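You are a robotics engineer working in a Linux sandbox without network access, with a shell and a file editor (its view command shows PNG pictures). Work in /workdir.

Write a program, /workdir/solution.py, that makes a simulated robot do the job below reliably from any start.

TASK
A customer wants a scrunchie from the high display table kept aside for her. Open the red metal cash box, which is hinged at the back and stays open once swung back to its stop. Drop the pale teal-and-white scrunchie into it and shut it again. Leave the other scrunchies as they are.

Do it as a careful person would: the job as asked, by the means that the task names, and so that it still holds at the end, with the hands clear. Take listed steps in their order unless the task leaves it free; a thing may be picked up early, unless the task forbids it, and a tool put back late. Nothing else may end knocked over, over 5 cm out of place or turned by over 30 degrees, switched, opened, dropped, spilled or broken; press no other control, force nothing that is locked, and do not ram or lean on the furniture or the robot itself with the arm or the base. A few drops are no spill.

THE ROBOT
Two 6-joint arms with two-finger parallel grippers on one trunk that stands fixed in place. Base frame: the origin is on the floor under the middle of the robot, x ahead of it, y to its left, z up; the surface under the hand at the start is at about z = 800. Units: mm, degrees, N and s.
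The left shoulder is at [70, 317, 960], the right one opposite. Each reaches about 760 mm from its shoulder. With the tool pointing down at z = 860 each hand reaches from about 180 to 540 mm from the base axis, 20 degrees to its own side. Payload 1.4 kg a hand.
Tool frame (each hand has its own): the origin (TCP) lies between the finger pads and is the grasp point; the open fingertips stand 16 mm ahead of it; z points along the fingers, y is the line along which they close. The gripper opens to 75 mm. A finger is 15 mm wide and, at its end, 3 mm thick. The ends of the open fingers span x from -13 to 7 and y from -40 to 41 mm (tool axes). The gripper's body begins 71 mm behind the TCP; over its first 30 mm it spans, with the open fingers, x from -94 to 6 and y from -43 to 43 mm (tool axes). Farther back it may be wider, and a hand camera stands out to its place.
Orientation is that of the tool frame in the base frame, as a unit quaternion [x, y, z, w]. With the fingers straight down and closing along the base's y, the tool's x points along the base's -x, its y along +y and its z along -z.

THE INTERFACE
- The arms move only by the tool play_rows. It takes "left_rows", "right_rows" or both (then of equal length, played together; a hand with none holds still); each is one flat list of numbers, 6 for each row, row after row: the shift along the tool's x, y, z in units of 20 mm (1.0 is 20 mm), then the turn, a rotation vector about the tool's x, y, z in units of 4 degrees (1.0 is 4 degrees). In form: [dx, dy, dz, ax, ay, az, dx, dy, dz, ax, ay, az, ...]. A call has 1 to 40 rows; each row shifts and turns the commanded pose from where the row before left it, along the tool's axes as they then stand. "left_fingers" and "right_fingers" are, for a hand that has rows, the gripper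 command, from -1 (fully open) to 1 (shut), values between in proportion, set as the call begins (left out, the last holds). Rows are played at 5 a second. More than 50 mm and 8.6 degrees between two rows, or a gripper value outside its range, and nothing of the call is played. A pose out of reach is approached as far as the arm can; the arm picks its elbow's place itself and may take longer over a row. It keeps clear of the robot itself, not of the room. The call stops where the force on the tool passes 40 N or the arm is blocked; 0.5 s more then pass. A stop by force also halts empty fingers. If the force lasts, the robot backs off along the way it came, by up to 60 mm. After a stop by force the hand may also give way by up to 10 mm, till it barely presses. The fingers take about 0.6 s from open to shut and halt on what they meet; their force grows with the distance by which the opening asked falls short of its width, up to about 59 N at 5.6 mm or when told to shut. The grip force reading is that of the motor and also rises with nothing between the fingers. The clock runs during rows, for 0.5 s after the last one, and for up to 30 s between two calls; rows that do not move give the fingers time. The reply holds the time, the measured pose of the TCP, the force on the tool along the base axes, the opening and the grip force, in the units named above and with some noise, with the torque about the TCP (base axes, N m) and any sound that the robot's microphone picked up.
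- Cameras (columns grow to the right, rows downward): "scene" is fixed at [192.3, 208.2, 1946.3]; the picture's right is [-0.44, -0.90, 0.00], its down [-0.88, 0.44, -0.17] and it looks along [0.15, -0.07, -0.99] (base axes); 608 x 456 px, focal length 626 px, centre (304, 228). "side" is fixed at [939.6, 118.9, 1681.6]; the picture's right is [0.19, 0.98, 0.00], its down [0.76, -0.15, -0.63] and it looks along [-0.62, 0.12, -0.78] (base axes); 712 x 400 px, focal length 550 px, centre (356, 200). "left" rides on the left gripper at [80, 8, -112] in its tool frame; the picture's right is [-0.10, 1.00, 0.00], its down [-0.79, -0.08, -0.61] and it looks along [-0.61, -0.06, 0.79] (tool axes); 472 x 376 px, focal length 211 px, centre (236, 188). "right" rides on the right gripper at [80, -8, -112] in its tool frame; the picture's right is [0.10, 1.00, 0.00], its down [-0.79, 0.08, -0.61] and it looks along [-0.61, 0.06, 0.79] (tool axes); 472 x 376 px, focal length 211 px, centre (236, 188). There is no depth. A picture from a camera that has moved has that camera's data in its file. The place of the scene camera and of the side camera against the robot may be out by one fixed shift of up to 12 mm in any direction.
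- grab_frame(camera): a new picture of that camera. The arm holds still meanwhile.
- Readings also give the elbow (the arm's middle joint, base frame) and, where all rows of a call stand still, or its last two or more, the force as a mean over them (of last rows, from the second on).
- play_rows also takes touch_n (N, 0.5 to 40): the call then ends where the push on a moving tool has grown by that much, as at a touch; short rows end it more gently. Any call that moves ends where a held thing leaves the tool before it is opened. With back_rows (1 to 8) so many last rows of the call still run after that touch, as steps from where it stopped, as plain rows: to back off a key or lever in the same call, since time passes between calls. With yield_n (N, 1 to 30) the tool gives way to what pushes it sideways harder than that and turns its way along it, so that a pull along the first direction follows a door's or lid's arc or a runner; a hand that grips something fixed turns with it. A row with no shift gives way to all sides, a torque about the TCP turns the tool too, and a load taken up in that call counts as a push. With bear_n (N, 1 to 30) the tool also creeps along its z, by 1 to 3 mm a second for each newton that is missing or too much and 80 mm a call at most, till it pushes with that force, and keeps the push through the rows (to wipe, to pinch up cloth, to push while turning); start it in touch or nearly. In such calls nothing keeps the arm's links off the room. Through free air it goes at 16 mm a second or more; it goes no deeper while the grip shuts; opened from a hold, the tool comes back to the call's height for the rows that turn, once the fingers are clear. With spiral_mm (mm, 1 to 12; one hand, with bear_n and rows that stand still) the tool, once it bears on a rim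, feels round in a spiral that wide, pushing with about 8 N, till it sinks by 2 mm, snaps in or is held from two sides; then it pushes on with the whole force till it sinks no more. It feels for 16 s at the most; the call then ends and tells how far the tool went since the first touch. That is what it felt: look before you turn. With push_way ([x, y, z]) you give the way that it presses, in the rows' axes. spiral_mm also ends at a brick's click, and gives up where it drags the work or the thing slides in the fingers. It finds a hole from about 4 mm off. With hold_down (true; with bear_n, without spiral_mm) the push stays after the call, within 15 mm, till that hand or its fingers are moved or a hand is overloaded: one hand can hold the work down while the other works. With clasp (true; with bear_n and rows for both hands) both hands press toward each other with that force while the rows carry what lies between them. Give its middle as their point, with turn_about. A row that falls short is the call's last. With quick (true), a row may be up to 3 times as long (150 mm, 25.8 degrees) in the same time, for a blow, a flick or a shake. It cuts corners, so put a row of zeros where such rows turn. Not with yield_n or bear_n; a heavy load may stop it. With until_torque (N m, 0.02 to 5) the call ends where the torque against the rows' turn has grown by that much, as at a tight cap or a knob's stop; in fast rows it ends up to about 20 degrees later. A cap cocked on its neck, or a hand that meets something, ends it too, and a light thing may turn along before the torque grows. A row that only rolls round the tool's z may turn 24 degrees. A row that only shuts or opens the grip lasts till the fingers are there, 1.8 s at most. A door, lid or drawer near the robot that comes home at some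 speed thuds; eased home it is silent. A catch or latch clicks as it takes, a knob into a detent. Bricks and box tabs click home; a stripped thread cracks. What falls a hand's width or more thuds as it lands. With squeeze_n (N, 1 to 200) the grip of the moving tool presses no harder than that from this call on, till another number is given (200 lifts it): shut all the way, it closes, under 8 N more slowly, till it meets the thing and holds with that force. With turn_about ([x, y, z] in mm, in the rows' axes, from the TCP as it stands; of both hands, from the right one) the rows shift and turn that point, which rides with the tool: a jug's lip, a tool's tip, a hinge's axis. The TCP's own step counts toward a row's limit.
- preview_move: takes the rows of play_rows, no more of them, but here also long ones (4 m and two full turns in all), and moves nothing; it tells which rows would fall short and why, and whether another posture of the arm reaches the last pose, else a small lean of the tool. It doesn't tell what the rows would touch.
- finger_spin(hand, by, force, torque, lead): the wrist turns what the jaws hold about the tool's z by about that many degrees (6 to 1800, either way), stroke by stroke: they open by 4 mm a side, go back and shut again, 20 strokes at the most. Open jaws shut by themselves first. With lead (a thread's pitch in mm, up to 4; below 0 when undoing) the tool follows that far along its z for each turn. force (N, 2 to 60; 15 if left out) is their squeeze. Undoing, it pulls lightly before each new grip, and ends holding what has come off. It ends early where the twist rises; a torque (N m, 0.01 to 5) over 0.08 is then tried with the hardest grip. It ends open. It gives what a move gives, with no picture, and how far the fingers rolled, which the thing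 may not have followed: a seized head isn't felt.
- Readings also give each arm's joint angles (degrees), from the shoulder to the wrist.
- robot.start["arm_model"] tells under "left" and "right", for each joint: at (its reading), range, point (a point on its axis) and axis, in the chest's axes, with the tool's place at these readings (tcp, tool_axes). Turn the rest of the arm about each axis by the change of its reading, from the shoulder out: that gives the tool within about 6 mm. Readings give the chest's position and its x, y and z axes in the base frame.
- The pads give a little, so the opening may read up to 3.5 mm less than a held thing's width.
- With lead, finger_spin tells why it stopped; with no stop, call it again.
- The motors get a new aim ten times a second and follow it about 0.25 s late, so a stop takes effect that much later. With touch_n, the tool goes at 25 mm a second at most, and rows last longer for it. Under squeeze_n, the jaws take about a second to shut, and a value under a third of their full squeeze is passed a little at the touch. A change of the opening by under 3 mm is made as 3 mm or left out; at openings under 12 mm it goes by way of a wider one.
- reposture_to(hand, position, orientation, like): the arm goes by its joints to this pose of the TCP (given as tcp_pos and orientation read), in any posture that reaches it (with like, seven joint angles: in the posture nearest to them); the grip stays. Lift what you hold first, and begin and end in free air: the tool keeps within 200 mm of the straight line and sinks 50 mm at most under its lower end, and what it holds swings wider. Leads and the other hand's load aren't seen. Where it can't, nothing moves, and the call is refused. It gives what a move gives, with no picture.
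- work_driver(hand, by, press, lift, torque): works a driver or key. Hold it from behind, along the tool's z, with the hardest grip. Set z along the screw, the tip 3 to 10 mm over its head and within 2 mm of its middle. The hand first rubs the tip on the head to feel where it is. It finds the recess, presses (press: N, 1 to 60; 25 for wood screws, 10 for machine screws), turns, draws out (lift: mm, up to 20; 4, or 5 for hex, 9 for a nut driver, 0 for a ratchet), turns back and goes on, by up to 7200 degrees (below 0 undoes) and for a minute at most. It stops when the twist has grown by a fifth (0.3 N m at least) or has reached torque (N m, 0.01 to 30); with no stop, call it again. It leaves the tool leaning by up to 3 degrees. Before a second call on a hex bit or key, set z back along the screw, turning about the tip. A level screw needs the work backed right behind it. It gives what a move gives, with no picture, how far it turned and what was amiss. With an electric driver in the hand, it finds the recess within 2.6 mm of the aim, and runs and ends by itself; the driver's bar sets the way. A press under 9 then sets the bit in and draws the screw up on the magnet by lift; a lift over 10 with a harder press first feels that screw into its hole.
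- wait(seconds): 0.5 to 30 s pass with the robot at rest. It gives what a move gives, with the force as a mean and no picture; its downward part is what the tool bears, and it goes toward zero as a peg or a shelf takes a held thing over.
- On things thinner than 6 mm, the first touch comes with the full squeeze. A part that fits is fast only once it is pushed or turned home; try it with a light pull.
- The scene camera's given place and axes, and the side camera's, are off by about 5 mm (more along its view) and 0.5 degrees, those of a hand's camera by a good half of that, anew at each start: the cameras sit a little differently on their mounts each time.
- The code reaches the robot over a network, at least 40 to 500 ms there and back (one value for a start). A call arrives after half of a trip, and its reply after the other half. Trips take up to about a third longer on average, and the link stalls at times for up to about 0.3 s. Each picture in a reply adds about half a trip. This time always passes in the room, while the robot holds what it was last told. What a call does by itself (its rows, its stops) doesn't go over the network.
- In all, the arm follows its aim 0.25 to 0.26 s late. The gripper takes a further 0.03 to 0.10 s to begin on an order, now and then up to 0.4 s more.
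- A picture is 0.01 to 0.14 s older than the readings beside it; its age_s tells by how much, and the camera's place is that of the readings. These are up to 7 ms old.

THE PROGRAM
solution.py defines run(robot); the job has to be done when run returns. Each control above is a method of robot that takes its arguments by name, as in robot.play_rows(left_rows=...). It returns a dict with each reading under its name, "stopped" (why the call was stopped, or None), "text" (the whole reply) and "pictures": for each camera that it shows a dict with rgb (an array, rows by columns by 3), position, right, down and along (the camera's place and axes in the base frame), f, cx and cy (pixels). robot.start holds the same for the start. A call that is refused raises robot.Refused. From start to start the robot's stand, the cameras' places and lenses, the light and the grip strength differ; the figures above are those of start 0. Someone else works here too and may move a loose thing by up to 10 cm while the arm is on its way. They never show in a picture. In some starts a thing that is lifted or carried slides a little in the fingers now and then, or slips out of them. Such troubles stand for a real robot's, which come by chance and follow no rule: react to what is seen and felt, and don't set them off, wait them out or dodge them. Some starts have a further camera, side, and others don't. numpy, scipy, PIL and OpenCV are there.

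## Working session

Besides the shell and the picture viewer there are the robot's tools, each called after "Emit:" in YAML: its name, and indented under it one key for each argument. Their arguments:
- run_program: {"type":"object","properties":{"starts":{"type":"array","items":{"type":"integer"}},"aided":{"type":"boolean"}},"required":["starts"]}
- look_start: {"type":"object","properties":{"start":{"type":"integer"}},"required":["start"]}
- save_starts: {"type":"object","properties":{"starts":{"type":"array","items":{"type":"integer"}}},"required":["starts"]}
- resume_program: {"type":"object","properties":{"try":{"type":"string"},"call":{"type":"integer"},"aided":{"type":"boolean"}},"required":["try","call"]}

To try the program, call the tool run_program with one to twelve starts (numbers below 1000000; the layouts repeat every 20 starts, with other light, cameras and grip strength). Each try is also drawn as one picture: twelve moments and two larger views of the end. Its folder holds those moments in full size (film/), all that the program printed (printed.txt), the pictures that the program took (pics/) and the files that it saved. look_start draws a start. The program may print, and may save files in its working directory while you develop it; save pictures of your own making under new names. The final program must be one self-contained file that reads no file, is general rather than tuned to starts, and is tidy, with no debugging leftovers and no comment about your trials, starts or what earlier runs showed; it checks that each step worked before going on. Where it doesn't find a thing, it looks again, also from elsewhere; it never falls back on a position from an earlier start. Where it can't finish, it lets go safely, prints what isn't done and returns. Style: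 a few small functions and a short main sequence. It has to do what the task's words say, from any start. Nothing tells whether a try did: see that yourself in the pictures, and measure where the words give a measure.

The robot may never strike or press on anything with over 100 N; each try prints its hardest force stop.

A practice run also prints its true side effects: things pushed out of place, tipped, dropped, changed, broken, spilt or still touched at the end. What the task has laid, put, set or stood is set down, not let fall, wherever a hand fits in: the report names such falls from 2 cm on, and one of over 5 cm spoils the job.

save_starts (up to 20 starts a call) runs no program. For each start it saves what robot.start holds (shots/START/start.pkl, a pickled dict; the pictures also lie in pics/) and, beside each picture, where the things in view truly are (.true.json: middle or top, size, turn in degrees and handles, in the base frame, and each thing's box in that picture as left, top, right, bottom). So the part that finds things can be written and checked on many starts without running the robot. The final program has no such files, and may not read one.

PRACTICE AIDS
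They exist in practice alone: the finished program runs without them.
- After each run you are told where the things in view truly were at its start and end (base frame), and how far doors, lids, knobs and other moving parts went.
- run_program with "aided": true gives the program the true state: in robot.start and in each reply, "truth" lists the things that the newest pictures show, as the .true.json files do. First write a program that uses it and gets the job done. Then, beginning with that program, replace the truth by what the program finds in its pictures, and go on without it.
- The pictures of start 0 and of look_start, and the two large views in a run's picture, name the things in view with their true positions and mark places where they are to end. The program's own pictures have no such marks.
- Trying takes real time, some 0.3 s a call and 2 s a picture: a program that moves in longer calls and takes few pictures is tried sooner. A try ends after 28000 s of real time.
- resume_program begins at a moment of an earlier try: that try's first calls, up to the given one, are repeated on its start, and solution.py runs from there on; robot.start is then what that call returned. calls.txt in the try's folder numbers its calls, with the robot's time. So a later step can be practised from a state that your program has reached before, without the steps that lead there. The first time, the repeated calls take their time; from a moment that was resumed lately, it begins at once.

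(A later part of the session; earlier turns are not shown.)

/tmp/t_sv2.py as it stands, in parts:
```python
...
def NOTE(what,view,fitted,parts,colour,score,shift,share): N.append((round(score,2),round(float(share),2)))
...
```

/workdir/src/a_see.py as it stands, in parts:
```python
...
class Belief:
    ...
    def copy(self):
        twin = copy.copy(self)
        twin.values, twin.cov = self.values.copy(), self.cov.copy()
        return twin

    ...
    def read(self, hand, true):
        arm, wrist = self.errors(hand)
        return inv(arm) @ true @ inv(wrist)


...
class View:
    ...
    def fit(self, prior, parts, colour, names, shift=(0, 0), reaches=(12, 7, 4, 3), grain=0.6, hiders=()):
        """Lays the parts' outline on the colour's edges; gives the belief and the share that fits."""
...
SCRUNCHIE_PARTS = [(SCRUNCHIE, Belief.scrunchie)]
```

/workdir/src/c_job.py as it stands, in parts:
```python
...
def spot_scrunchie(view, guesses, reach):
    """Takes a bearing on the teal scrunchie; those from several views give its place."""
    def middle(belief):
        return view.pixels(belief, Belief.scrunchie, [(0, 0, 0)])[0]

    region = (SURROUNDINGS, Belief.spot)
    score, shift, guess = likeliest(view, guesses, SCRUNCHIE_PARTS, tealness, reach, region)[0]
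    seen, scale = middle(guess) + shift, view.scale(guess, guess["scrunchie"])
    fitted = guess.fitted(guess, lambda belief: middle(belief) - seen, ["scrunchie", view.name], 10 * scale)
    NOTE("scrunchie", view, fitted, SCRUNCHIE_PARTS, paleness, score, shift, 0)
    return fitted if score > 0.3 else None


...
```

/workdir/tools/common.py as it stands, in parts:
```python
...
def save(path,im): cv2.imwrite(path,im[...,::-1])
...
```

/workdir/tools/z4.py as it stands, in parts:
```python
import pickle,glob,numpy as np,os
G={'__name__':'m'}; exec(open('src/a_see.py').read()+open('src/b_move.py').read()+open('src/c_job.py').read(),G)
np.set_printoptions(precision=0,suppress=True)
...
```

```bash
cd /workdir; cat src/a_see.py
```

```text
"""Open the red cash box, put the teal scrunchie into it and shut it again.

Lengths are in mm, angles in degrees and poses are 4 x 4 matrices. The box's own frame has its
origin under its middle, x toward the hinge, y to the left and z up.
"""
import copy
import re

import cv2
import numpy as np
from numpy.linalg import inv, norm
from scipy.spatial import ConvexHull
from scipy.spatial.transform import Rotation


# ---------------------------------------------------------------- geometry

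def pose(shift=(0, 0, 0), turn=(0, 0, 0)):
    matrix = np.eye(4)
    matrix[:3, :3] = cv2.Rodrigues(np.radians(np.array(turn, float)))[0]
    matrix[:3, 3] = shift
    return matrix


def apply(matrix, points):
    return np.asarray(points, float) @ matrix[:3, :3].T + matrix[:3, 3]


def turn_about(point, turn):
    return pose(point, turn) @ pose(np.negative(point))


def turn_of(matrix):
    return Rotation.from_matrix(matrix[:3, :3]).as_rotvec(degrees=True)


def hand_pose(place, heading, pitch, roll=0, point=(0, 0, 0)):
    """The pose that puts a point of the tool at a place, pointing `pitch` below the horizon."""
    return (pose(place, (0, 0, heading)) @ pose(turn=(0, 90 + pitch, 0))
            @ pose(turn=(0, 0, roll)) @ pose(-np.array(point)))


class Solid:
    """A convex shape, given by its corners."""

    def __init__(self, corners):
        hull = ConvexHull(corners)
        self.planes = hull.equations
        pairs = [(f, g, np.delete(hull.simplices[f], k)) for f, others in enumerate(hull.neighbors)
                 for k, g in enumerate(others) if f < g]
        self.faces = np.array([(f, g) for f, g, _ in pairs])
        self.ends = hull.points[[ends for _, _, ends in pairs]]

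    def hit(self, eye, rays):
        """Which of the rays from the eye meet the shape."""
        slope = rays @ self.planes[:, :3].T + 1e-12
        reach = -(self.planes @ np.append(eye, 1)) / slope
        return np.where(slope < 0, reach, 0).max(-1) < np.where(slope > 0, reach, np.inf).min(-1)

    def outline(self, eye, step):
        """Points on the outline as seen from the eye, each with the way out of the shape."""
        facing = (self.planes @ np.append(eye, 1) > 0)[self.faces]
        points, outs = [], []
        for edge in np.flatnonzero(facing[:, 0] != facing[:, 1]):
            a, b = self.ends[edge]
            count = int(norm(b - a) / step + 0.7)
            out = np.cross(a - eye, b - a)
            out *= np.sign(out @ self.planes[self.faces[edge], :3].sum(0)) / norm(out)
            points += [a + (b - a) * (k + 0.5) / count for k in range(count)]
            outs += [out] * count
        return np.reshape(points, (-1, 3)), np.reshape(outs, (-1, 3))


def shell(*levels):
    """A shape from level rectangles with cut corners: (height, half depth, half width, cut)."""
    return Solid([(sx * (depth - cx), sy * (width - cy), z) for z, depth, width, cut in levels
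                  for sx in (-1, 1) for sy in (-1, 1) for cx, cy in ((cut, 0), (0, cut))])


def fingers(opening):
    """Tip and root of both fingers, in the tool frame."""
    waist = [(-26.5, 0, -14.5), (8, 0, -14.5), (8, 6.3, -14.5)]
    tip = [(-1.7, 0, 15.6), (-9.7, 0, 9.3), (-20.9, 0, -5.8), (8, 0, 15), (8, 0.9, 14.5), (8, 3.7, 0)]
    root = [(-41.2, 0, -37.5), (-51, 0, -53.2), (8, 0, -53.2), (8, 22.5, -53.2)]
    return [Solid((np.array(waist + piece) + (0, opening / 2, 0)) * (1, side, 1))
            for side in (1, -1) for piece in (tip, root)]


BODY = shell((0, 75.7, 115.8, 1.3), (53, 83.2, 125, 5.4))
LID = shell((53, 83.2, 125, 5.4), (76, 81.8, 122.9, 6), (81.4, 73.4, 110.4, 4))
LIP = Solid([(x, y, z) for x in (-89, -82) for y in (-35, 35) for z in (57, 65)])
LOCK = Solid([(x, 11 * np.cos(a), 31.7 + 11 * np.sin(a)) for a in np.arange(20) * np.pi / 10
              for x in (-81, -83)])
HINGE = np.array([84.5, 0, 54])
HEEL = np.array([75.7, 0, 0])
LID_STOP = 105
LID_FACE = [(x, y, 70) for x in range(-60, 61, 20) for y in range(-100, 101, 20)]
BOX_FLOOR = [(x, y, 20) for x in range(-64, 65, 4) for y in range(-104, 105, 4)]
BOX_RIM = [(x, y, 52) for x in range(-82, 80, 4) for y in range(-118, 119, 4) if x == -82 or abs(y) == 118]
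SCRUNCHIE = Solid([(r * np.cos(a), r * np.sin(a), z) for a in np.arange(20) * np.pi / 10
                   for r, z in ((34, -14), (44, -5), (44, 5), (34, 14))])
PALM = Solid([(x, y, z) for x in (-94, 16) for y in (-62, 62) for z in (-100, -53)])
CAMERA = Solid([(x, y, z) for x in (-80, 105) for y in (-34, 34) for z in (-170, -95)])
SURROUNDINGS = Solid([(x, y, z) for x in (-200, 360) for y in (-250, 520) for z in (0, 200)])  # of the box
TABLE = 800
MIDDLE = np.array([380, 200, 900])  # of the space that the hands work in


# ---------------------------------------------------------------- what is known

class Belief:
    """Best values and joint spread of where the things are and how far the robot's data are off."""

    SPREAD = {"box": (300, 300, 4, 40), "lid": (1,), "tilt": (0.05,),
              "scrunchie": (300, 300, 100), "ruffle": (2,), "lean": (1, 1),
              "scene": (8, 8, 10, 0.5, 0.5, 0.5), "side": (8, 8, 10, 0.5, 0.5, 0.5),
              **{hand + part: spread for hand in ("left", "right") for part, spread in (
                  ("", (3, 3, 3, 0.3, 0.3, 0.3)), (" arm", (4, 4, 4, 1.2, 1.2, 1.2)),
                  (" wrist", (3, 3, 3, 2.5, 2.5, 2.5)))}}

    def __init__(self):
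        ends = np.cumsum([len(spread) for spread in self.SPREAD.values()])
        self.index = {name: np.arange(end - len(spread), end)
                      for (name, spread), end in zip(self.SPREAD.items(), ends)}
        self.values = np.zeros(ends[-1])
        self["box"], self["scrunchie"] = (*MIDDLE[:2], 0, 0), MIDDLE
        self.cov = np.diag(np.concatenate(list(self.SPREAD.values())) ** 2.0)

    def __getitem__(self, name):
        return self.values[self.index[name]]

    def __setitem__(self, name, value):
        self.values[self.index[name]] = value

    def copy(self):
        twin = copy.copy(self)
        twin.values, twin.cov = self.values.copy(), self.cov.copy()
        return twin

    def loosen(self, name, spread):
        self.cov[self.index[name], self.index[name]] += np.square(spread)

    def reset(self, name, value, spread):
        self[name] = value
        self.cov[self.index[name], :] = self.cov[:, self.index[name]] = 0
        self.loosen(name, spread)

    def fitted(self, prior, misfit, names, scale):
        """Robust Gauss-Newton steps from here that weigh `misfit` (pixels) against the prior."""
        result, firmness = self.copy(), inv(prior.cov)
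        for _ in range(3):
            error = misfit(result)
            slopes = np.zeros((len(error), len(self.values)))
            for i in np.concatenate([self.index[name] for name in names]):
                result.values[i] += 0.01
                slopes[:, i] = (misfit(result) - error) / 0.01
                result.values[i] -= 0.01
            weights = min(1, 40 / len(error)) / (scale ** 2 + error ** 2)
            result.cov = inv(firmness + slopes.T * weights @ slopes)
            result.values -= result.cov @ (slopes.T @ (weights * error)
                                           + firmness @ (result.values - prior.values))
        return result

    def spot(self):
        x, y, z, heading = self["box"]
        return pose((x, y, TABLE + z), (0, 0, heading))

    def box(self):
        return self.spot() @ turn_about(HEEL, (0, self["tilt"][0], 0))

    def lid(self, angle=None):
        angle = self["lid"][0] if angle is None else angle
        return self.box() @ turn_about(HINGE, (0, angle, 0))

    def scrunchie(self):
        size = 1 + self["ruffle"][0] / 100
        return pose(self["scrunchie"], (*self["lean"], 0)) @ np.diag([size, size, size, 1])

    def errors(self, hand):
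        """The two poses between which a read tool pose is put to give the true one."""
        arm, wrist = self[hand + " arm"], self[hand + " wrist"]
        return pose(MIDDLE + arm[:3], arm[3:]) @ pose(-MIDDLE), pose(wrist[:3], wrist[3:])

    def true(self, hand, read):
        arm, wrist = self.errors(hand)
        return arm @ read @ wrist

    def read(self, hand, true):
        arm, wrist = self.errors(hand)
        return inv(arm) @ true @ inv(wrist)


# ---------------------------------------------------------------- seeing

def redness(rgb):
    r, g, b = np.moveaxis(np.log(rgb + 12), -1, 0)
    return np.clip((r - g - abs(g - b) - 0.1) / 0.5, 0, 1)


def plainness(rgb):
    return 1 - redness(rgb)


def tealness(rgb):
    """Green without yellow, in warm or cool light; weighted up, as the scrunchie is partly white."""
    r, g, b = np.moveaxis(np.log(rgb + 25), -1, 0)
    green, warm = g - (r + b) / 2, (r - b) / 2
    return (2.5 * np.clip((green - 0.015 - 0.15 * abs(warm)) / 0.08, 0, 1)
            * np.clip((0.18 - warm) / 0.1, 0, 1) * (rgb[..., 1] > 45))


def paleness(rgb):
    """Teal and white alike, as against pink, yellow and dark; bare wood counts too."""
    r, g, b = np.moveaxis(np.log(rgb + 25), -1, 0)
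    return (np.clip((0.14 + g - (r + b) / 2) / 0.08, 0, 1) * np.clip((0.42 - g + b) / 0.15, 0, 1)
            * np.clip((rgb[..., 1] - 30) / 40, 0, 1))


def darkness(rgb):
    return np.clip(5 - np.log(rgb.max(-1) + 25), 0, 1)


def camera_pose(picture):
    matrix = pose(picture["position"])
    axes = np.transpose([picture[axis] for axis in ("right", "down", "along")])
    matrix[:3, :3] = Rotation.from_matrix(axes).as_matrix()
    return matrix


class View:
    """A picture, and how things would show in it for a given belief."""

    def __init__(self, name, picture, arm=None, other=None):
        self.name, self.rgb = name, picture["rgb"].astype(np.float32)
        self.focal, self.centre = picture["f"], np.array([picture["cx"], picture["cy"]]) - 0.5
        self.read, self.arm = camera_pose(picture), arm
        self.unknowns, self.gripper = [name], []
        if arm:
            self.unknowns += [name + " arm", name + " wrist"]
            self.gripper = [(solid, self.tool) for solid in fingers(arm.width) + [PALM]]
        if other:
            self.gripper += [(solid, lambda belief: belief.true(other.side, other.read))
                             for solid in fingers(other.width) + [PALM, CAMERA]]

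    def tool(self, belief):
        return belief.true(self.name, self.read @ inv(self.arm.mount))

    def camera(self, belief):
        given = self.tool(belief) @ self.arm.mount if self.arm else self.read
        return given @ pose(belief[self.name][:3], belief[self.name][3:])

    def pixels(self, belief, frame, points):
        seen = apply(inv(self.camera(belief)) @ frame(belief), points)
        return self.centre + self.focal * seen[:, :2] / np.maximum(seen[:, 2:], 1)

    def place(self, belief, height, shift=(0, 0)):
        """The place at a height that shows so many pixels from the picture's middle."""
        camera = self.camera(belief)
        eye, ray = camera[:3, 3], camera[:3, :3] @ (*shift, self.focal)
        return eye + ray * (height - eye[2]) / ray[2]

    def scale(self, belief, place):
        """Pixels per mm at a place."""
        return self.focal / norm(place - self.camera(belief)[:3, 3])

    def within(self, pixels):
        return np.all((pixels > 5) & (pixels < np.array(self.rgb.shape[1::-1]) - 6), axis=1)

    def shade(self, belief, frame, points, colour, hiders=()):
        """How much of a colour shows at those of the points that are in view, from 0 to 1."""
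        at = self.pixels(belief, frame, points).astype(np.float32)
        seen = self.within(at) & ~self.covered(belief, [*self.gripper, *hiders], at)
        shades = colour(cv2.remap(self.rgb, at[None], None, cv2.INTER_LINEAR))[0]
        return (shades[seen].sum() + 0.1) / (seen.sum() + 0.2)

    def covered(self, belief, parts, pixels):
        rays = np.insert((pixels - self.centre) / self.focal, 2, 1, axis=-1)
        hit = np.zeros(pixels.shape[:-1], bool)
        for solid, frame in parts:
            eye = inv(frame(belief)) @ self.camera(belief)
            hit |= solid.hit(eye[:3, 3], rays @ eye[:3, :3].T)
        return hit

    def outline(self, belief, parts, blockers):
        """For each part, the points of the common outline that are in plain view, with normals."""
        found = []
        for part in parts:
            solid, frame = part
            eye = (inv(frame(belief)) @ self.camera(belief))[:3, 3]
            points, outs = solid.outline(eye, max(2, 3 * norm(eye) / self.focal))
            at = self.pixels(belief, frame, points)
            normals = self.pixels(belief, frame, points + outs * 0.1) - at
            normals /= norm(normals, axis=1)[:, None] + 1e-9
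            keep = self.within(at)
            others = [other for other in parts if other is not part] + blockers
            for margin, hiders in ((3, others), (0.3, others), (-3, blockers)):
                keep &= ~self.covered(belief, hiders, at + margin * normals)
            found.append((frame, points[keep], normals[keep]))
        return found

    def edges(self, colour, at, normals, reach):
        """Where the colour ends along each normal, in pixels from `at`; NaN where it does not."""
        steps = np.arange(-reach - 3, reach + 3.1, 0.5)
        grid = (at[:, None] + steps[:, None] * normals[:, None]).astype(np.float32)
        line = cv2.remap(self.rgb, grid, None, cv2.INTER_LINEAR, borderMode=cv2.BORDER_REPLICATE)
        shade = colour(line)
        drop = (shade[:, :-12] + shade[:, 2:-10] - shade[:, 10:-2] - shade[:, 12:]) / 2
        best = drop.argmax(1)
        window = line[np.arange(len(at))[:, None], best[:, None] + np.arange(13)]
        inside, outside = window[:, :3].mean(1)[:, None], window[:, 10:].mean(1)[:, None]
        share = (((window[:, 2:11] - outside) * (inside - outside)).sum(2)
                 / (((inside - outside) ** 2).sum(2) + 1e-6))
        offset = steps[best + 2] - 0.25 + np.clip(share, 0, 1).sum(1) / 2
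        return np.where(drop.max(1) > 0.3, offset, np.nan)

    def search(self, belief, parts, colour, reach, region=None):
        """Slides the parts' shadow over the picture; gives the best score (0 to 1) and shift."""
        cell = 4
        shade = cv2.resize(colour(self.rgb), None, fx=1 / cell, fy=1 / cell,
                           interpolation=cv2.INTER_AREA) * 2 - 1
        grid = np.moveaxis(np.indices(shade.shape)[::-1], 0, -1) * cell + (cell - 1) / 2
        shade[self.covered(belief, self.gripper, grid)] = 0
        if region:
            shade[~self.covered(belief, [region], grid)] = 0
        shadow = self.covered(belief, parts, grid).astype(np.float32)
        border = cv2.dilate(shadow, np.ones((5, 5))) - shadow
        if not shadow.any() or not border.any():
            return 0, np.zeros(2)
        pad = int(reach / cell)
        scores = cv2.matchTemplate(np.pad(shade, pad),
                                   shadow / shadow.sum() - border / border.sum(), cv2.TM_CCORR)
        _, score, _, where = cv2.minMaxLoc(scores)
        return score / 2, (np.array(where) - pad) * cell

    def fit(self, prior, parts, colour, names, shift=(0, 0), reaches=(12, 7, 4, 3), grain=0.6, hiders=()):
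        """Lays the parts' outline on the colour's edges; gives the belief and the share that fits."""
        blockers = [part for part in (*self.gripper, *hiders) if part not in parts]
        belief, share = prior, 0
        for reach in reaches:
            outline = self.outline(belief, parts, blockers)
            normals = np.concatenate([n for _, _, n in outline])

            def place(guess):
                return np.concatenate([self.pixels(guess, frame, p) for frame, p, _ in outline])

            if len(normals) < 12:
                return prior, 0
            at = place(belief) + shift
            offsets = self.edges(colour, at, normals, reach)
            good = np.isfinite(offsets)
            if good.sum() < 10:
                return prior, 0

            def misfit(guess):
                return (((place(guess) - at) * normals).sum(1) - offsets)[good]

            if np.any(shift):
                belief = belief.fitted(prior, lambda guess: (place(guess) - at).ravel(),
                                       names + self.unknowns, 5)
            belief = belief.fitted(prior, misfit, names + self.unknowns, max(grain, reach / 5))
            share, shift = np.sum(abs(misfit(belief)) < 2.5 * grain) / len(good), (0, 0)
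        return belief, share


BOX_PARTS = [(BODY, Belief.box), (LID, Belief.lid), (LIP, Belief.lid)]
LOCK_PARTS = [(LOCK, Belief.box)]
SCRUNCHIE_PARTS = [(SCRUNCHIE, Belief.scrunchie)]
```

View /workdir/runs/073_start4015/film.png

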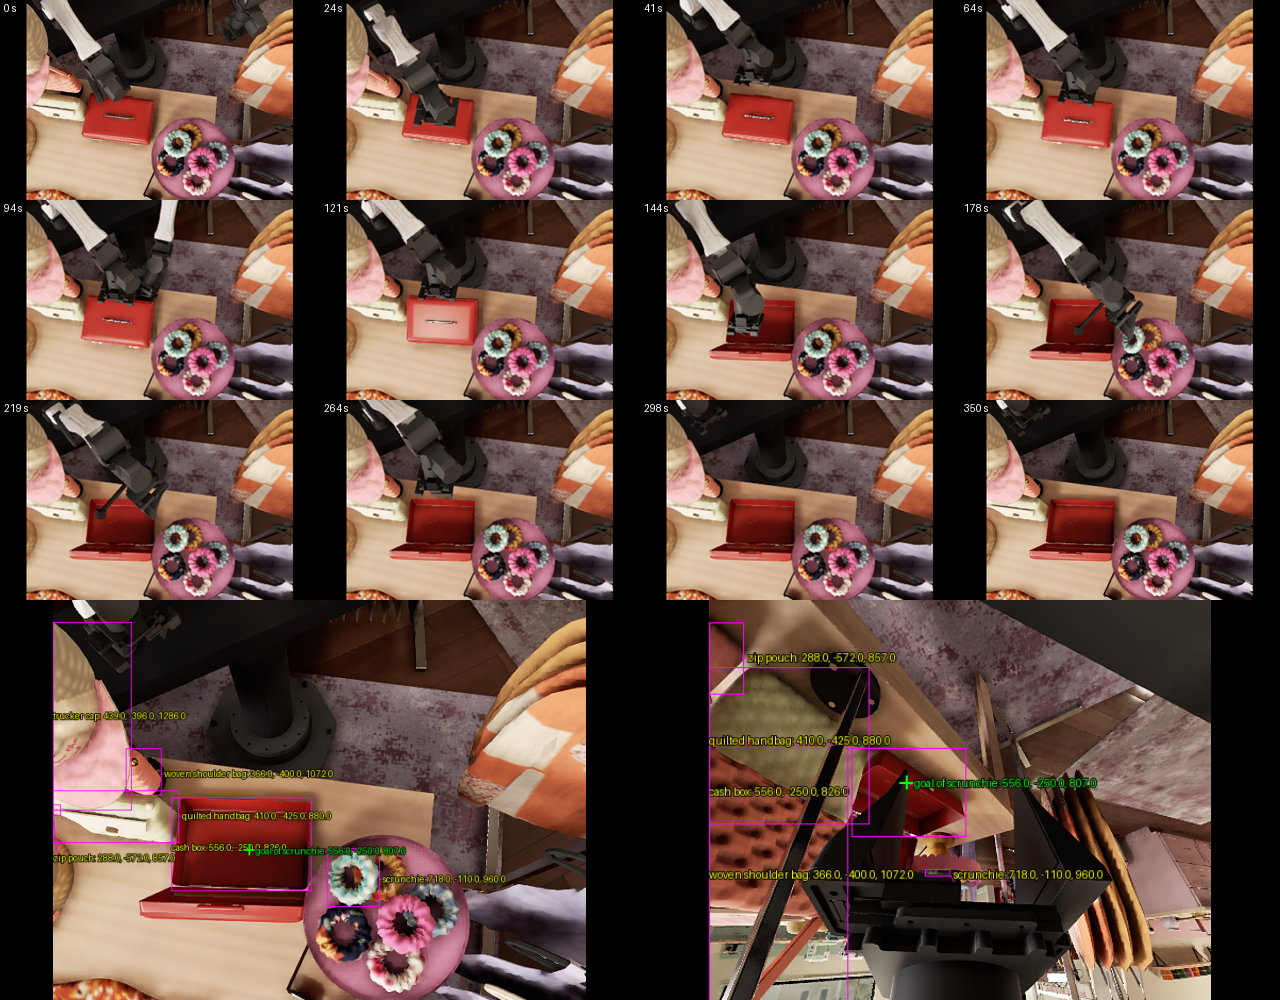

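```bash
cd /workdir; python3 -c "
from PIL import Image
ims=[Image.open(f'runs/073_start4015/fit{n:03d}.jpg') for n in (15,16,17,18,24,25,26,40,41)]
W=max(i.width for i in ims);H=max(i.height for i in ims)
s=0.62 if W>700 else 1
print([i.size for i in ims])
o=Image.new('RGB',(3*520,3*410))
for k,i in enumerate(ims):
    i=i.copy(); i.thumbnail((520,410)); o.paste(i,((k%3)*520,(k//3)*410))
o.save('view/m4015.png')
"
```

```text
[(1216, 912), (944, 752), (944, 752), (944, 752), (944, 752), (944, 752), (944, 752), (944, 752), (944, 752)]
```

View /workdir/view/m4015.png

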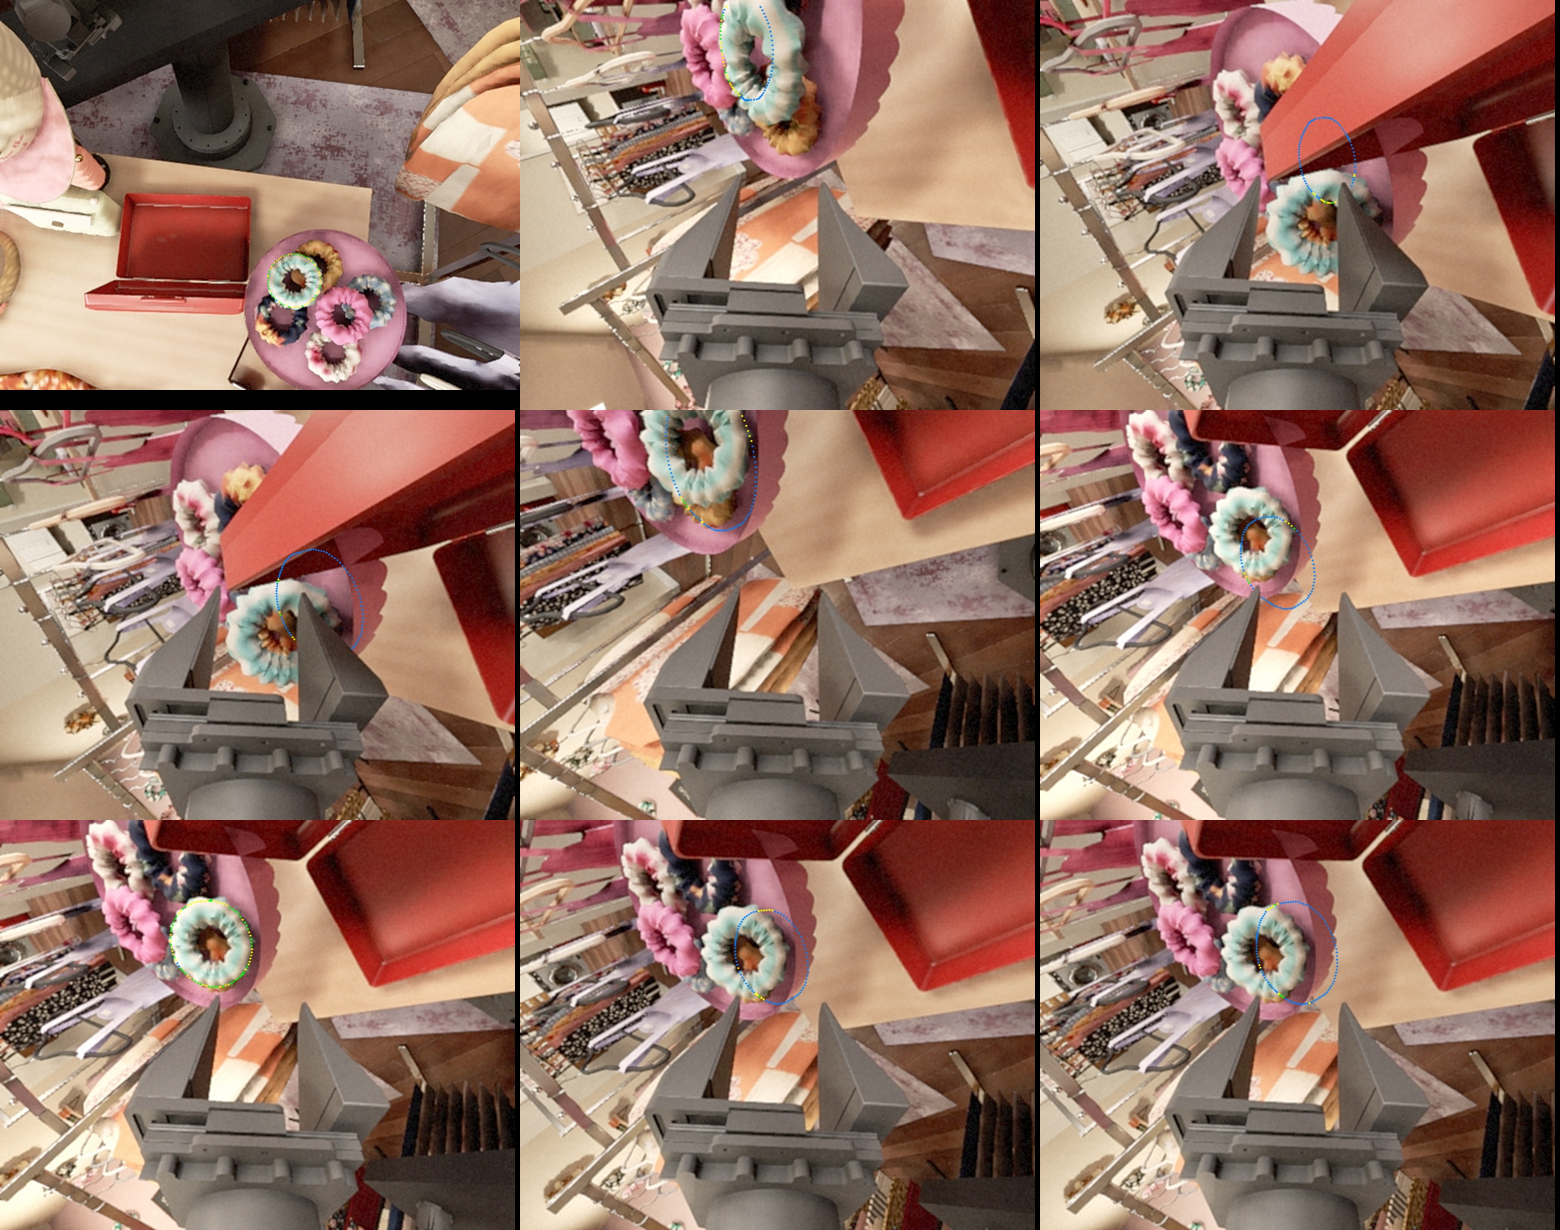

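```bash
cd /workdir; cat tools/replay.py; cat src/z_dev.py; cat mk.sh mkx.sh tools/final.py tools/sm.sh
```

```text
# replays a logged run with tinted pictures: python3 replay.py dir warm green gain
import sys,pickle,re,os,tempfile,numpy as np
d=os.path.abspath(sys.argv[1]); warm,green,gain=map(float,sys.argv[2:5])
L=pickle.load(open(d+'/log.pkl','rb')); names=[l.split()[3] for l in open(d+'/calls.txt') if re.match(r'\d+ [\d.]+ s \w+',l)]
G=np.exp([warm,green,-warm])*gain
for r in L:
    for p in r.get('pictures',{}).values(): p['rgb']=np.minimum(p['rgb']*G,255).astype(np.uint8)
class Div(BaseException): pass
class R:
    class Refused(Exception): pass
    start=L[0]; k=0
    def __getattr__(s,n):
        def call(**kw):
            if n=='preview_move' and (s.k>=len(names) or names[s.k]!=n): return {'text':'every row'}
            while n!='preview_move' and s.k<len(names) and names[s.k]=='preview_move': s.k+=1
            if s.k>=len(names) or names[s.k]!=n: raise Div(f'diverged at {s.k+1}/{len(names)}: {n}')
            s.k+=1; return L[s.k]
        return call
os.chdir(tempfile.mkdtemp())
src=''.join(open(f'/workdir/src/{n}.py').read() for n in ('a_see','b_move','c_job','z_dev')).replace("pickle.dump(LOG, open('log.pkl', 'wb'))","").replace("cv2.imwrite(f'fit{k:03d}.jpg', im[..., ::-1])","pass")
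if os.environ.get('LOOSE'): src=src.replace("if np.all(abs(error @ rig.belief.box()[:3, :3]) < tolerance):","if NEXT():")
if os.environ.get('LOOSE'): src=src.replace('np.all(np.abs([*off[:2, 3], apply(off, HINGE)[1]]) < (12, 6, 5))','NEXT2()').replace('np.all(abs(error) < (12, 12, 3))','NEXT3()')
S={'NEXT2':lambda:names[rob.k]=='preview_move','NEXT3':lambda:names[rob.k]=='grab_frame','NEXT':lambda:not(names[rob.k]=='play_rows' and names[rob.k+1]=='grab_frame')}; exec(src,S); rob=R()
try: S['run'](rob)
except Div as e: S['OUT'].append(str(e))
print('\n'.join(S['OUT']))


# ---- development hooks
import pickle
np.set_printoptions(precision=1, suppress=True, linewidth=200)
LOG = []; OUT = []; FITS = []; TRUTH = {}
def SAY(*a): OUT.append(' '.join(f'{x:.1f}' if isinstance(x, float) else str(x) for x in a))
def NOTE(what, view, fitted, parts, colour, score, shift, share):
    im = cv2.resize(view.rgb, None, fx=2, fy=2, interpolation=cv2.INTER_CUBIC).clip(0, 255); im = (255 * (im / 255.) ** .7).astype(np.uint8)
    for fr, p, n in view.outline(fitted, parts, view.gripper):
        if not len(p): continue
        at = view.pixels(fitted, fr, p); off = view.edges(colour, at, n, 3)
        for u, o in zip(at, off): cv2.circle(im, tuple(np.int32(((u + .5) * 2 - .5) * 8)), 10, (0, 255, 0) if abs(o) < 1.5 else (255, 255, 0) if np.isfinite(o) else (0, 128, 255), -1, cv2.LINE_AA, 3)
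    k = len(FITS); FITS.append(k); cv2.imwrite(f'fit{k:03d}.jpg', im[..., ::-1])
    t = TRUTH.get('cash box'); e = ''
    if what == 'box':
        e = f"tilt {fitted['tilt'][0]:.1f} lid {fitted['lid'][0]:.1f}"
        if t: e += f"/{TRUTH.get('cash box lid', {}).get('now')} err {fitted['box'] - [*t['centre'][:2], 0, t['yaw'] + 90]}"
    else:
        e = f"{fitted['ruffle']} lean {fitted['lean']}"
        if 'ring' in TRUTH: e += f"/{TRUTH['ring']['tilt']} err {fitted['scrunchie'] - TRUTH['ring']['centre']}"
    SAY(f'  fit{k} {what[:3]} {view.name} {score:.2f} {shift} sh {share:.2f}', e)
def SHOW(rig, text):
    R = rig.belief.box()[:3, :3]; r = [x for x in LOG if 'left_ft_force' in x][-1]; t = TRUTH.get('cash box'); o = ''
    for a in (rig.hand, rig.helper):
        if a is rig.hand or text[:4] in ('stem', 'pull'):
            o += f" {a.side[0]} {apply(inv(rig.belief.box()) @ rig.where(a), TIP if a is rig.hand else (0, a.width / 2 * rig.hand.sign, 16))} F{np.array(r.get(a.side + '_mean force', r[a.side + '_ft_force'])) @ R} w{a.width}"
            if text[:4] in ('stem', 'pull'):
                z = (inv(rig.belief.box()) @ rig.where(a))[:3, 2]; o += f" h{np.degrees(np.arctan2(z[1], z[0])):.0f}p{-np.degrees(np.arcsin(z[2])):.0f}"
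    if t: o += f" box {(np.array(t['centre']) - TRUTH['c0']) @ R} {t['yaw'] - TRUTH['y0']} {t['tilt']} lid {TRUTH.get('cash box lid', {}).get('now')}"
    SAY(text, o)
class Spy:
    def __init__(s, robot): s.r = robot; s.start = robot.start; s.Refused = robot.Refused; s.keep(robot.start)
    def keep(s, r):
        LOG.append(r)
        for t in r.get('truth', []):
            TRUTH[t['name']] = t
            if t['name'] == 'cash box': TRUTH.setdefault('c0', np.array(t['centre'])); TRUTH.setdefault('y0', t['yaw'])
        rings = [t for t in r.get('truth', []) if t['name'] == 'scrunchie']
        for t in rings if 'c0' in TRUTH else []:
            if min(norm(apply(pose(turn=(0, 0, -79 - TRUTH['y0'])), np.array(t['centre']) - TRUTH['c0'] * [1, 1, 0]) - p) for p in ((1, 260, 943), (32, 359, 943), (70, 320, 971), (102, 226, 943), (128, 323, 943))) > 17: TRUTH['ring'] = t
        if r is not s.start:
            for x in r['text'].split('\n'):
                if not x.startswith(('time', 'left_', 'right_', 'chest', 'left joints', 'right joints', 'every row', 'stops so far')) and 'taken' not in r: SAY('  !', len(LOG) - 1, x.replace('out of reach, approached as far as the arm can', 'OOR')[:100])
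    def __getattr__(s, name):
        def call(**kw):
            r = getattr(s.r, name)(**kw); s.keep(r); return r
        return call
plain_run = run
def run(robot):
    try: plain_run(Spy(robot))
    finally:
        open('out.txt', 'w').write('\n'.join(OUT) + '\n'); pickle.dump(LOG, open('log.pkl', 'wb'))
cd /workdir/src; cat a_see.py b_move.py c_job.py z_dev.py > ../solution.py; python3 -c "import ast;ast.parse(open('../solution.py').read())"
cd /workdir/src; cat a_see.py b_move.py c_job.py x_exp.py z_dev.py > ../solution.py; python3 -c "import ast;ast.parse(open('../solution.py').read())"
import re, ast, builtins
s = ''.join(open(f'/workdir/src/{n}.py').read() for n in ('a_see', 'b_move', 'c_job'))
s = s.replace("SAY('TRY', name) or ", "")
s = s.replace("            before = arm.read\n", "")
s = re.sub(r"    free = (holds_lip.*)\n    SAY\('foot'.*\n    return free\n", r"    return \1\n", s)
s = ''.join(l for l in s.splitlines(True) if not re.match(r'\s*(SAY|SHOW|NOTE)\(', l))
assert not re.search(r'SAY|SHOW|NOTE|TRUTH|truth', s)
open('/workdir/solution.py', 'w').write(s)
tree = ast.parse(s)
# unused locals and unused top-level names
for f in ast.walk(tree):
    if isinstance(f, ast.FunctionDef):
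        st = {n.id for n in ast.walk(f) if isinstance(n, ast.Name) and isinstance(n.ctx, ast.Store)} | {a.arg for a in f.args.args}
        ld = {n.id for n in ast.walk(f) if isinstance(n, ast.Name) and isinstance(n.ctx, ast.Load)}
        un = st - ld - {'_', 'self'}
        if un: print('unused in', f.name, un)
loads = {n.id for n in ast.walk(tree) if isinstance(n, ast.Name) and isinstance(n.ctx, ast.Load)} | {n.attr for n in ast.walk(tree) if isinstance(n, ast.Attribute)}
defs = {n.name for n in ast.walk(tree) if isinstance(n, (ast.FunctionDef, ast.ClassDef))} | {t.id for n in tree.body if isinstance(n, ast.Assign) for t in n.targets if isinstance(t, ast.Name)}
print('never used:', {d for d in defs - loads if not d.startswith('__')})
stores = {n.id for n in ast.walk(tree) if isinstance(n, ast.Name) and isinstance(n.ctx, ast.Store)} | {n.arg for n in ast.walk(tree) if isinstance(n, ast.arg)} | defs | {(a.asname or a.name) for n in ast.walk(tree) if isinstance(n, (ast.Import, ast.ImportFrom)) for a in n.names} | {n.name for n in ast.walk(tree) if isinstance(n, ast.ExceptHandler)}
print('undefined:', {n.id for n in ast.walk(tree) if isinstance(n, ast.Name)} - stores - set(dir(builtins)))
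print('lines', s.count('\n'), 'long:', [(i + 1, len(l)) for i, l in enumerate(s.splitlines()) if len(l) > 110])
for d in /workdir/runs/$1_*; do echo "== ${d##*/} side:$(ls $d/pics | grep -c side.png)"; grep -E "^(${2:-TRY|pinch|foot|swing|grip|in box|press|  ! })" $d/out.txt | grep -v 'fall short' | sed -E 's/ +/ /g; s/\[ /[/g; s/ r \[.* box/ box/' | cut -c1-${3:-110} | tr '\n' '|'; echo; done
```

```bash
cd /workdir; cat > tools/stats.py <<'E'
import glob,re,numpy as np,sys
rows=[]
for f in sorted(glob.glob('runs/0[5-7]*_start*/out.txt')):
    n=int(f[5:8])
    if n<int(sys.argv[1]): continue
    for l in open(f):
        m=re.match(r'\s+fit(\d+) (box|scr) (\w+) ([\d.]+) (.*) sh ([\d.]+) .*err \[(.*)\]',l)
        if m:
            e=np.array(m[7].split(),float)
            kind=m[2]+' '+('fixed' if m[3] in('scene','side') else 'hand')+' '+('match' if "'" in m[5] else 'shift' if '[' in m[5] else 'two' if len(m[5].split())>2 else 'one')
            rows.append((kind,f[5:-8],int(m[1]),float(m[4]),float(m[6]),e))
for k in sorted({r[0] for r in rows}):
    R=[r for r in rows if r[0]==k]
    good=[r for r in R if np.linalg.norm(r[5][:3])<30]; bad=[r for r in R if np.linalg.norm(r[5][:3])>=30]
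    print(k,len(good),'score',np.percentile([r[3] for r in good],[0,2,10,50]).round(2),'share',np.percentile([r[4] for r in good],[0,2,10,50]).round(2))
    print('   bad',[(r[1],r[2],r[3],r[4]) for r in bad if r[4]>0.3][:14])
E
python3 tools/stats.py 60
```

```text
box fixed match 69 score [0.46 0.49 0.67 0.81] share [0.49 0.58 0.71 0.95]
   bad []
box hand match 338 score [0.4  0.45 0.49 0.56] share [0.37 0.53 0.68 0.85]
   bad [('073_start4015', 1, 0.38, 0.66), ('073_start4015', 3, 0.4, 0.31), ('073_start9', 1, 0.14, 0.43)]
box hand shift 222 score [0.58 0.62 0.66 0.76] share [0.67 0.77 0.83 0.91]
   bad []
scr fixed shift 74 score [0.22 0.25 0.34 0.79] share [0. 0. 0. 0.]
   bad []
scr hand one 77 score [0.57 0.57 0.62 0.79] share [0.36 0.47 0.81 0.92]
   bad [('073_start4015', 19, 0.49, 0.36), ('073_start4015', 20, 0.43, 0.47), ('073_start4015', 21, 0.45, 0.47), ('073_start4015', 42, 0.78, 0.53), ('073_start4015', 43, 0.81, 0.59), ('073_start4015', 44, 0.82, 0.65), ('073_start4015', 45, 0.79, 0.7)]
scr hand shift 140 score [0.27 0.29 0.48 0.66] share [0. 0. 0. 0.]
   bad []
scr hand two 48 score [0.42 0.44 0.59 0.79] share [0.51 0.62 0.75 0.93]
   bad [('073_start4015', 18, 0.47, 0.41), ('073_start4015', 26, 0.88, 0.87), ('073_start4015', 31, 0.83, 0.89), ('073_start4015', 36, 0.86, 0.88), ('073_start4015', 41, 0.92, 0.54), ('073_start9', 13, 0.53, 0.33)]
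```

```bash
cd /workdir; python3 - <<'E'
s=open('src/c_job.py').read()
s=s.replace("""    NOTE("scrunchie", view, fitted, SCRUNCHIE_PARTS, paleness, score, shift, 0)
""","""    NOTE("scrunchie", view, fitted, SCRUNCHIE_PARTS, paleness, score, f'{shift} miss {norm(middle(fitted) - seen) / scale:.0f}', 0)
""")
open('src/c_job.py','w').write(s)
E
nproc; ls runs/06[5-9]*/log.pkl runs/07*/log.pkl | wc -l
for d in runs/069_* runs/071_* runs/070_*; do (echo $d $(LOOSE=1 python3 tools/replay.py $d 0 0 1 2>&1 | grep -E 'miss|diverged' | sed -E 's/.* scr (\w+) ([0-9.]+) .*miss ([0-9]+).*/\1:\2:\3/' | tr '\n' ' ')) & 
while [ $(jobs -r | wc -l) -ge 4 ]; do sleep 1; done; done; wait
```

```text
2
23
runs/069_start155 diverged at 75/147: grab_frame
runs/069_start55 scene:0.75:0 side:0.98:3 right:0.73:33 right:0.71:10
runs/069_start255 scene:0.95:1 side:0.87:0 right:0.76:32 right:0.75:5
runs/069_start175 scene:0.69:0 side:0.74:3 right:0.54:56 right:0.60:26
runs/071_start12 scene:0.94:18 side:0.84:2 left:0.84:5 left:0.76:0
runs/071_start14 scene:0.83:0 side:1.02:0 left:0.92:4 left:0.91:3
runs/071_start27 scene:0.75:41 side:0.67:3 left:0.66:0 left:0.64:0
runs/071_start37 scene:0.92:0 side:1.06:2 left:0.99:5 left:0.96:3
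runs/071_start39 scene:0.65:28 side:0.66:1 left:0.80:3 left:0.76:3
runs/071_start6 scene:0.93:3 side:0.86:0 left:0.58:6 left:0.55:7
runs/070_start0 scene:0.79:10 side:0.66:0 left:0.70:3 left:0.65:2
runs/070_start1 scene:0.67:13 side:0.50:0 left:0.70:2 left:0.72:0
runs/070_start2 scene:1.02:16 side:0.94:0 left:1.09:7 left:1.08:3
runs/070_start6 scene:0.92:3 side:0.86:0 left:0.58:5 left:0.29:8 diverged at 84/131: play_rows
runs/070_start5 scene:0.87:8 side:0.90:1 left:0.83:5 left:0.82:17
runs/070_start4 scene:0.81:55 side:1.03:1 left:1.07:3 left:1.12:0
```

```bash
cd /workdir; for s in 3 9 16 2035; do echo == $s; grep -E 'TRY|MOVED|DROP|scr |grip|in box' runs/073_start$s/out.txt | cut -c1-130 | sed -E 's/ +/ /g'; done
```

```text
== 3
MOVED cash box [-49.2 -75.4]
TRY open the cash box
TRY put the teal scrunchie into it
 fit10 scr scene 0.98 [-184 -48] sh 0.00 [1.] lean [0. 0.]/1 err [41.7 41.2 -8.2]
MOVED teal scrunchie [-61.4 65.8]
 fit11 scr left 0.87 [-112 4] sh 0.00 [1.] lean [0. 0.]/1 err [-36.9 38.5 24.4]
 fit12 scr left 0.99 [-40 8] sh 0.00 [1.] lean [0. 0.]/1 err [-35. 4.4 27.6]
 fit13 scr left 0.99 0.87 0.84 0.83 0.79 0.49 0.60 0.45 sh 0.87 [1.4] lean [ 0.5 -0.4]/1 err [-9.7 -4.5 13.1]
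 fit14 scr left 0.98 0.88 sh 0.88 [1.6] lean [ 0.2 -0.6]/1 err [-11. -6.4 15.8]
grip 22.9
DROP 0.00
in box 0.000 0.001
TRY put the teal scrunchie into it
 fit17 scr scene 1.02 [-172 -40] sh 0.00 [1.] lean [0. 0.]/49 err [39.6 47.5 -4.6]
 fit18 scr left 0.94 [-88 -64] sh 0.00 [1.] lean [0. 0.]/49 err [30.1 5.3 11.2]
 fit19 scr left 0.74 [ 4 -60] sh 0.00 [1.] lean [0. 0.]/49 err [ 37. 13.5 -10.4]
 fit20 scr left 0.99 0.26 0.68 0.20 0.22 0.24 0.08 0.41 sh 0.68 [3.9] lean [53.9 -7.7]/49 err [-6.6 -7.5 13.3]
 fit21 scr left 1.14 0.80 sh 0.80 [4.1] lean [53.7 -7.6]/49 err [-5.9 -7.1 13.8]
grip 15.9
in box 0.243 0.001
TRY shut the cash box
== 9
MOVED cash box [59.3 67.7]
TRY open the cash box
TRY put the teal scrunchie into it
 fit10 scr scene 1.04 [-180 -64] sh 0.00 [1.] lean [0. 0.]/1 err [ 0.2 -0.8 -10.5]
MOVED teal scrunchie [ 89. -13.2]
 fit11 scr left 0.59 [ 4 -32] sh 0.00 [1.] lean [0. 0.]/1 err [104.1 -12.3 -75.5]
 fit12 scr left 0.60 [104 -64] sh 0.00 [1.] lean [0. 0.]/1 err [103.6 -11.4 -76.8]
 fit13 scr left 0.53 0.29 0.26 0.25 0.33 0.15 0.11 0.15 sh 0.33 [-0.7] lean [-17.3 35.2]/1 err [104.2 9.3 -81. ]
 fit14 scr left 0.09 -0.13 sh -0.13 [-0.7] lean [-17.3 35.2]/3 err [108.2 8.3 -77.9]
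in box 0.000 0.001
TRY put the teal scrunchie into it
 fit16 scr scene 0.99 [-180 -56] sh 0.00 [1.] lean [0. 0.]/4 err [ -1.7 -6.3 -10.1]
 fit17 scr left 0.98 [ 4 12] sh 0.00 [1.] lean [0. 0.]/4 err [-7.7 0.2 14.6]
 fit18 scr left 0.96 [0 0] sh 0.00 [1.] lean [0. 0.]/4 err [-7.7 0.2 14.6]
 fit19 scr left 1.05 0.91 0.93 0.92 0.92 0.91 0.90 0.93 sh 0.93 [0.1] lean [2.6 0.8]/4 err [-1.4 -0.6 7.2]
 fit20 scr left 1.03 0.87 sh 0.87 [0.1] lean [1.9 0.8]/4 err [-1.7 -1.1 7.1]
grip 20.4
DROP 0.35
in box 0.000 0.001
TRY put the teal scrunchie into it
 fit23 scr scene 1.00 [-168 -48] sh 0.00 [1.] lean [0. 0.]/16 err [-1.3 0.6 -5.1]
 fit24 scr left 0.97 [-4 4] sh 0.00 [1.] lean [0. 0.]/16 err [-2.8 -2.7 3.6]
 fit25 scr left 0.99 [4 0] sh 0.00 [1.] lean [0. 0.]/16 err [-5.3 -0.8 7. ]
 fit26 scr left 1.04 0.84 0.88 0.87 0.86 0.86 0.88 0.88 sh 0.88 [0.3] lean [14.3 3. ]/16 err [-1.7 -1.3 6. ]
 fit27 scr left 1.07 0.89 sh 0.89 [0.6] lean [14.1 4.2]/16 err [-2.2 -0.8 5.7]
grip 21.6
in box 0.230 0.001
TRY shut the cash box
== 16
MOVED cash box [-89.9 -4.3]
TRY open the cash box
TRY put the teal scrunchie into it
 fit10 scr scene 0.89 [-188 -48] sh 0.00 [1.] lean [0. 0.]/1 err [ -1.2 -16.9 -10.7]
MOVED teal scrunchie [ 48.1 -76.1]
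 fit11 scr left 0.71 [104 -8] sh 0.00 [1.] lean [0. 0.]/1 err [ 47. -30.4 -26.7]
 fit12 scr left 0.85 [56 -4] sh 0.00 [1.] lean [0. 0.]/1 err [ 42.3 18.4 -28.2]
 fit13 scr left 0.93 0.95 0.91 0.35 0.33 0.43 0.94 0.95 sh 0.95 [0.7] lean [-0.4 -0.6]/1 err [6.6 1.8 4.2]
 fit14 scr left 0.91 0.93 sh 0.93 [0.9] lean [-0.6 -0.7]/1 err [5.2 2.8 4.3]
grip 20.6
DROP -0.05
in box 0.000 0.001
TRY put the teal scrunchie into it
 fit17 scr scene 0.89 [-188 -36] sh 0.00 [1.] lean [0. 0.]/7 err [ -9.6 -12.5 -9.5]
 fit18 scr left 0.89 [12 28] sh 0.00 [1.] lean [0. 0.]/7 err [-23. 2.2 38.5]
 fit19 scr left 0.74 [-12 8] sh 0.00 [1.] lean [0. 0.]/7 err [-18.3 -1. 36.8]
 fit20 scr left 0.97 0.99 0.96 0.74 0.71 0.97 0.66 0.96 sh 0.99 [-0.9] lean [0.6 0.4]/7 err [7.8 1. 9.2]
 fit21 scr left 0.92 0.95 sh 0.95 [-1.4] lean [0.8 0.7]/7 err [4.5 1.7 7.9]
 fit22 scr left 0.98 0.98 sh 0.98 [-1.4] lean [1. 0.7]/7 err [4.3 2.3 7.4]
grip 17.4
in box 0.219 0.001
TRY shut the cash box
== 2035
MOVED cash box [-90. -0.4]
TRY open the cash box
TRY put the teal scrunchie into it
 fit12 scr scene 0.75 [-136 60] sh 0.00 [1.] lean [0. 0.]/1 err [ -2.4 -5.5 -21. ]
MOVED teal scrunchie [-42. 79.6]
 fit13 scr right 0.12 [-136 -84] sh 0.00 [1.] lean [0. 0.]/1 err [-31.6 54.6 -62.2]
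in box 0.000 0.001
TRY put the teal scrunchie into it
 fit15 scr scene 0.75 [-136 60] sh 0.00 [1.] lean [0. 0.]/1 err [ -2.5 -5.5 -21. ]
 fit16 scr right 0.69 [-60 4] sh 0.00 [1.] lean [0. 0.]/1 err [-2.2 -1.6 -6.5]
 fit17 scr right 0.64 [-24 -4] sh 0.00 [1.] lean [0. 0.]/1 err [ 3.7 -0.6 0.7]
 fit18 scr right 0.64 0.91 0.92 0.27 0.33 0.89 0.92 0.91 sh 0.92 [3.1] lean [ 0.9 -4. ]/1 err [ 6.4 -4. 20.2]
 fit19 scr right 0.71 0.92 sh 0.92 [2.6] lean [ 0. -0.9]/1 err [ 3.8 -3.7 14.5]
 fit20 scr right 0.68 0.90 sh 0.90 [2.6] lean [-0. -0.8]/1 err [ 2.8 -2.5 13.9]
 fit21 scr right 0.68 0.90 sh 0.90 [2.6] lean [-0.2 -0.8]/1 err [ 2.5 -2. 13.9]
 fit22 scr right 0.70 0.88 sh 0.88 [2.6] lean [-0.4 -0.9]/1 err [ 2.5 -2.6 14. ]
grip 17.8
DROP 0.05
in box 0.000 0.001
TRY put the teal scrunchie into it
 fit25 scr scene 0.85 [-128 40] sh 0.00 [1.] lean [0. 0.]/154 err [ 1. -2.7 -15. ]
 fit26 scr right 0.74 [-12 8] sh 0.00 [1.] lean [0. 0.]/154 err [-0.1 3.1 0.5]
 fit27 scr right 0.78 [-4 -8] sh 0.00 [1.] lean [0. 0.]/154 err [ 4.5 2.6 -2.6]
 fit28 scr right 0.87 0.82 0.72 0.50 0.34 0.37 0.87 0.87 sh 0.87 [2.] lean [ -2.5 -27.3]/154 err [ 8.4 -0.1 1.4]
 fit29 scr right 0.79 0.82 sh 0.82 [1.2] lean [ -3. -27.3]/154 err [5. 1.6 0.8]
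 fit30 scr right 0.64 0.36 sh 0.36 [1.4] lean [ -3.7 -26.7]/145 err [13.8 -4. -0.9]
 fit31 scr right 0.63 0.46 sh 0.46 [1.2] lean [ -3.7 -27.2]/143 err [12.7 -3. -0.6]
 fit32 scr right 0.57 0.56 sh 0.56 [0.8] lean [ -2.3 -27.6]/137 err [12.8 -2.6 0.3]
grip 19.5
in box 0.209 0.001
TRY shut the cash box
```

```bash
cd /workdir; python3 - <<'E'
import glob,re,numpy as np
for f in sorted(glob.glob('runs/0[4-7]*_start*/out.txt')):
    L=open(f).read().split('\n')
    for i,l in enumerate(L):
        m=re.match(r'\s+fit(\d+) (scr) (\w+) ([\d.]+) (.*) sh ([-\d.]+) (.*)',l)
        if m and '[' not in m[5] and len(m[5].split())>2 and float(m[6])<0.68:
            nxt=[x for x in L[i:i+40] if x.startswith(('grip','TRY'))][:1]
            print(f[5:-8],m[4],m[6],re.sub(' +',' ',m[7]),nxt)
E
for d in runs/072_* runs/064_*; do echo -n "${d##*/}:$(ls $d/pics | grep -c side.png) "; done
```

```text
062_start0 0.68 0.63 [-3.1] lean [52.8 13.3]/124 err [ 6.2 -1.9 6.7] ['grip 19.7']
062_start30 0.58 0.51 [-1.8] lean [64.9 13.7]/114 err [ 7.1 -1. -1. ] ['grip 19.0']
073_start4015 0.47 0.41 [5.5] lean [-0.3 -1.1]/56 err [42.8 -3.1 56.4] ['grip 0.0']
073_start4015 0.92 0.54 [3.2] lean [ 0.6 -0.4]/32 err [ -4.6 -20.8 68.3] ['grip 0.0']
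073_start9 0.53 0.33 [-0.7] lean [-17.3 35.2]/1 err [104.2 9.3 -81. ] ['TRY put the teal scrunchie into it']
072_start56:3 072_start57:3 072_start58:3 072_start59:3 072_start60:3 072_start61:3 072_start62:3 072_start63:3 064_start50:3 064_start51:3 064_start52:3 064_start53:3 064_start54:3 064_start55:2 
```

```bash
cd /workdir; n=0; m=0; for d in shots/*; do if ls $d/pics 2>/dev/null | grep -q side; then n=$((n+1)); else m=$((m+1)); echo -n "$d "; fi; done; echo; echo with $n without $m; for d in runs/*; do ls $d/pics 2>/dev/null| grep -q side || echo -n "${d##*/} "; done; echo; grep -l "fixed = \['scene'\]" runs/*/solution.py | tr '\n' ' '
```

```text
with 78 without 0

runs/056_start0/solution.py runs/056_start1/solution.py runs/056_start2/solution.py runs/056_start3/solution.py runs/056_start4/solution.py runs/056_start42/solution.py runs/056_start47/solution.py runs/056_start5/solution.py runs/060_start0/solution.py runs/060_start13/solution.py runs/060_start14/solution.py runs/060_start7/solution.py runs/060_start8/solution.py runs/060_start9/solution.py runs/061_start0/solution.py runs/061_start13/solution.py runs/061_start14/solution.py runs/061_start7/solution.py runs/061_start8/solution.py runs/062_start0/solution.py runs/062_start14/solution.py runs/062_start30/solution.py runs/062_start41/solution.py runs/062_start8/solution.py runs/063_start10/solution.py runs/063_start14/solution.py runs/073_start16/solution.py runs/073_start2035/solution.py runs/073_start3/solution.py runs/073_start4015/solution.py runs/073_start9/solution.py 
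```

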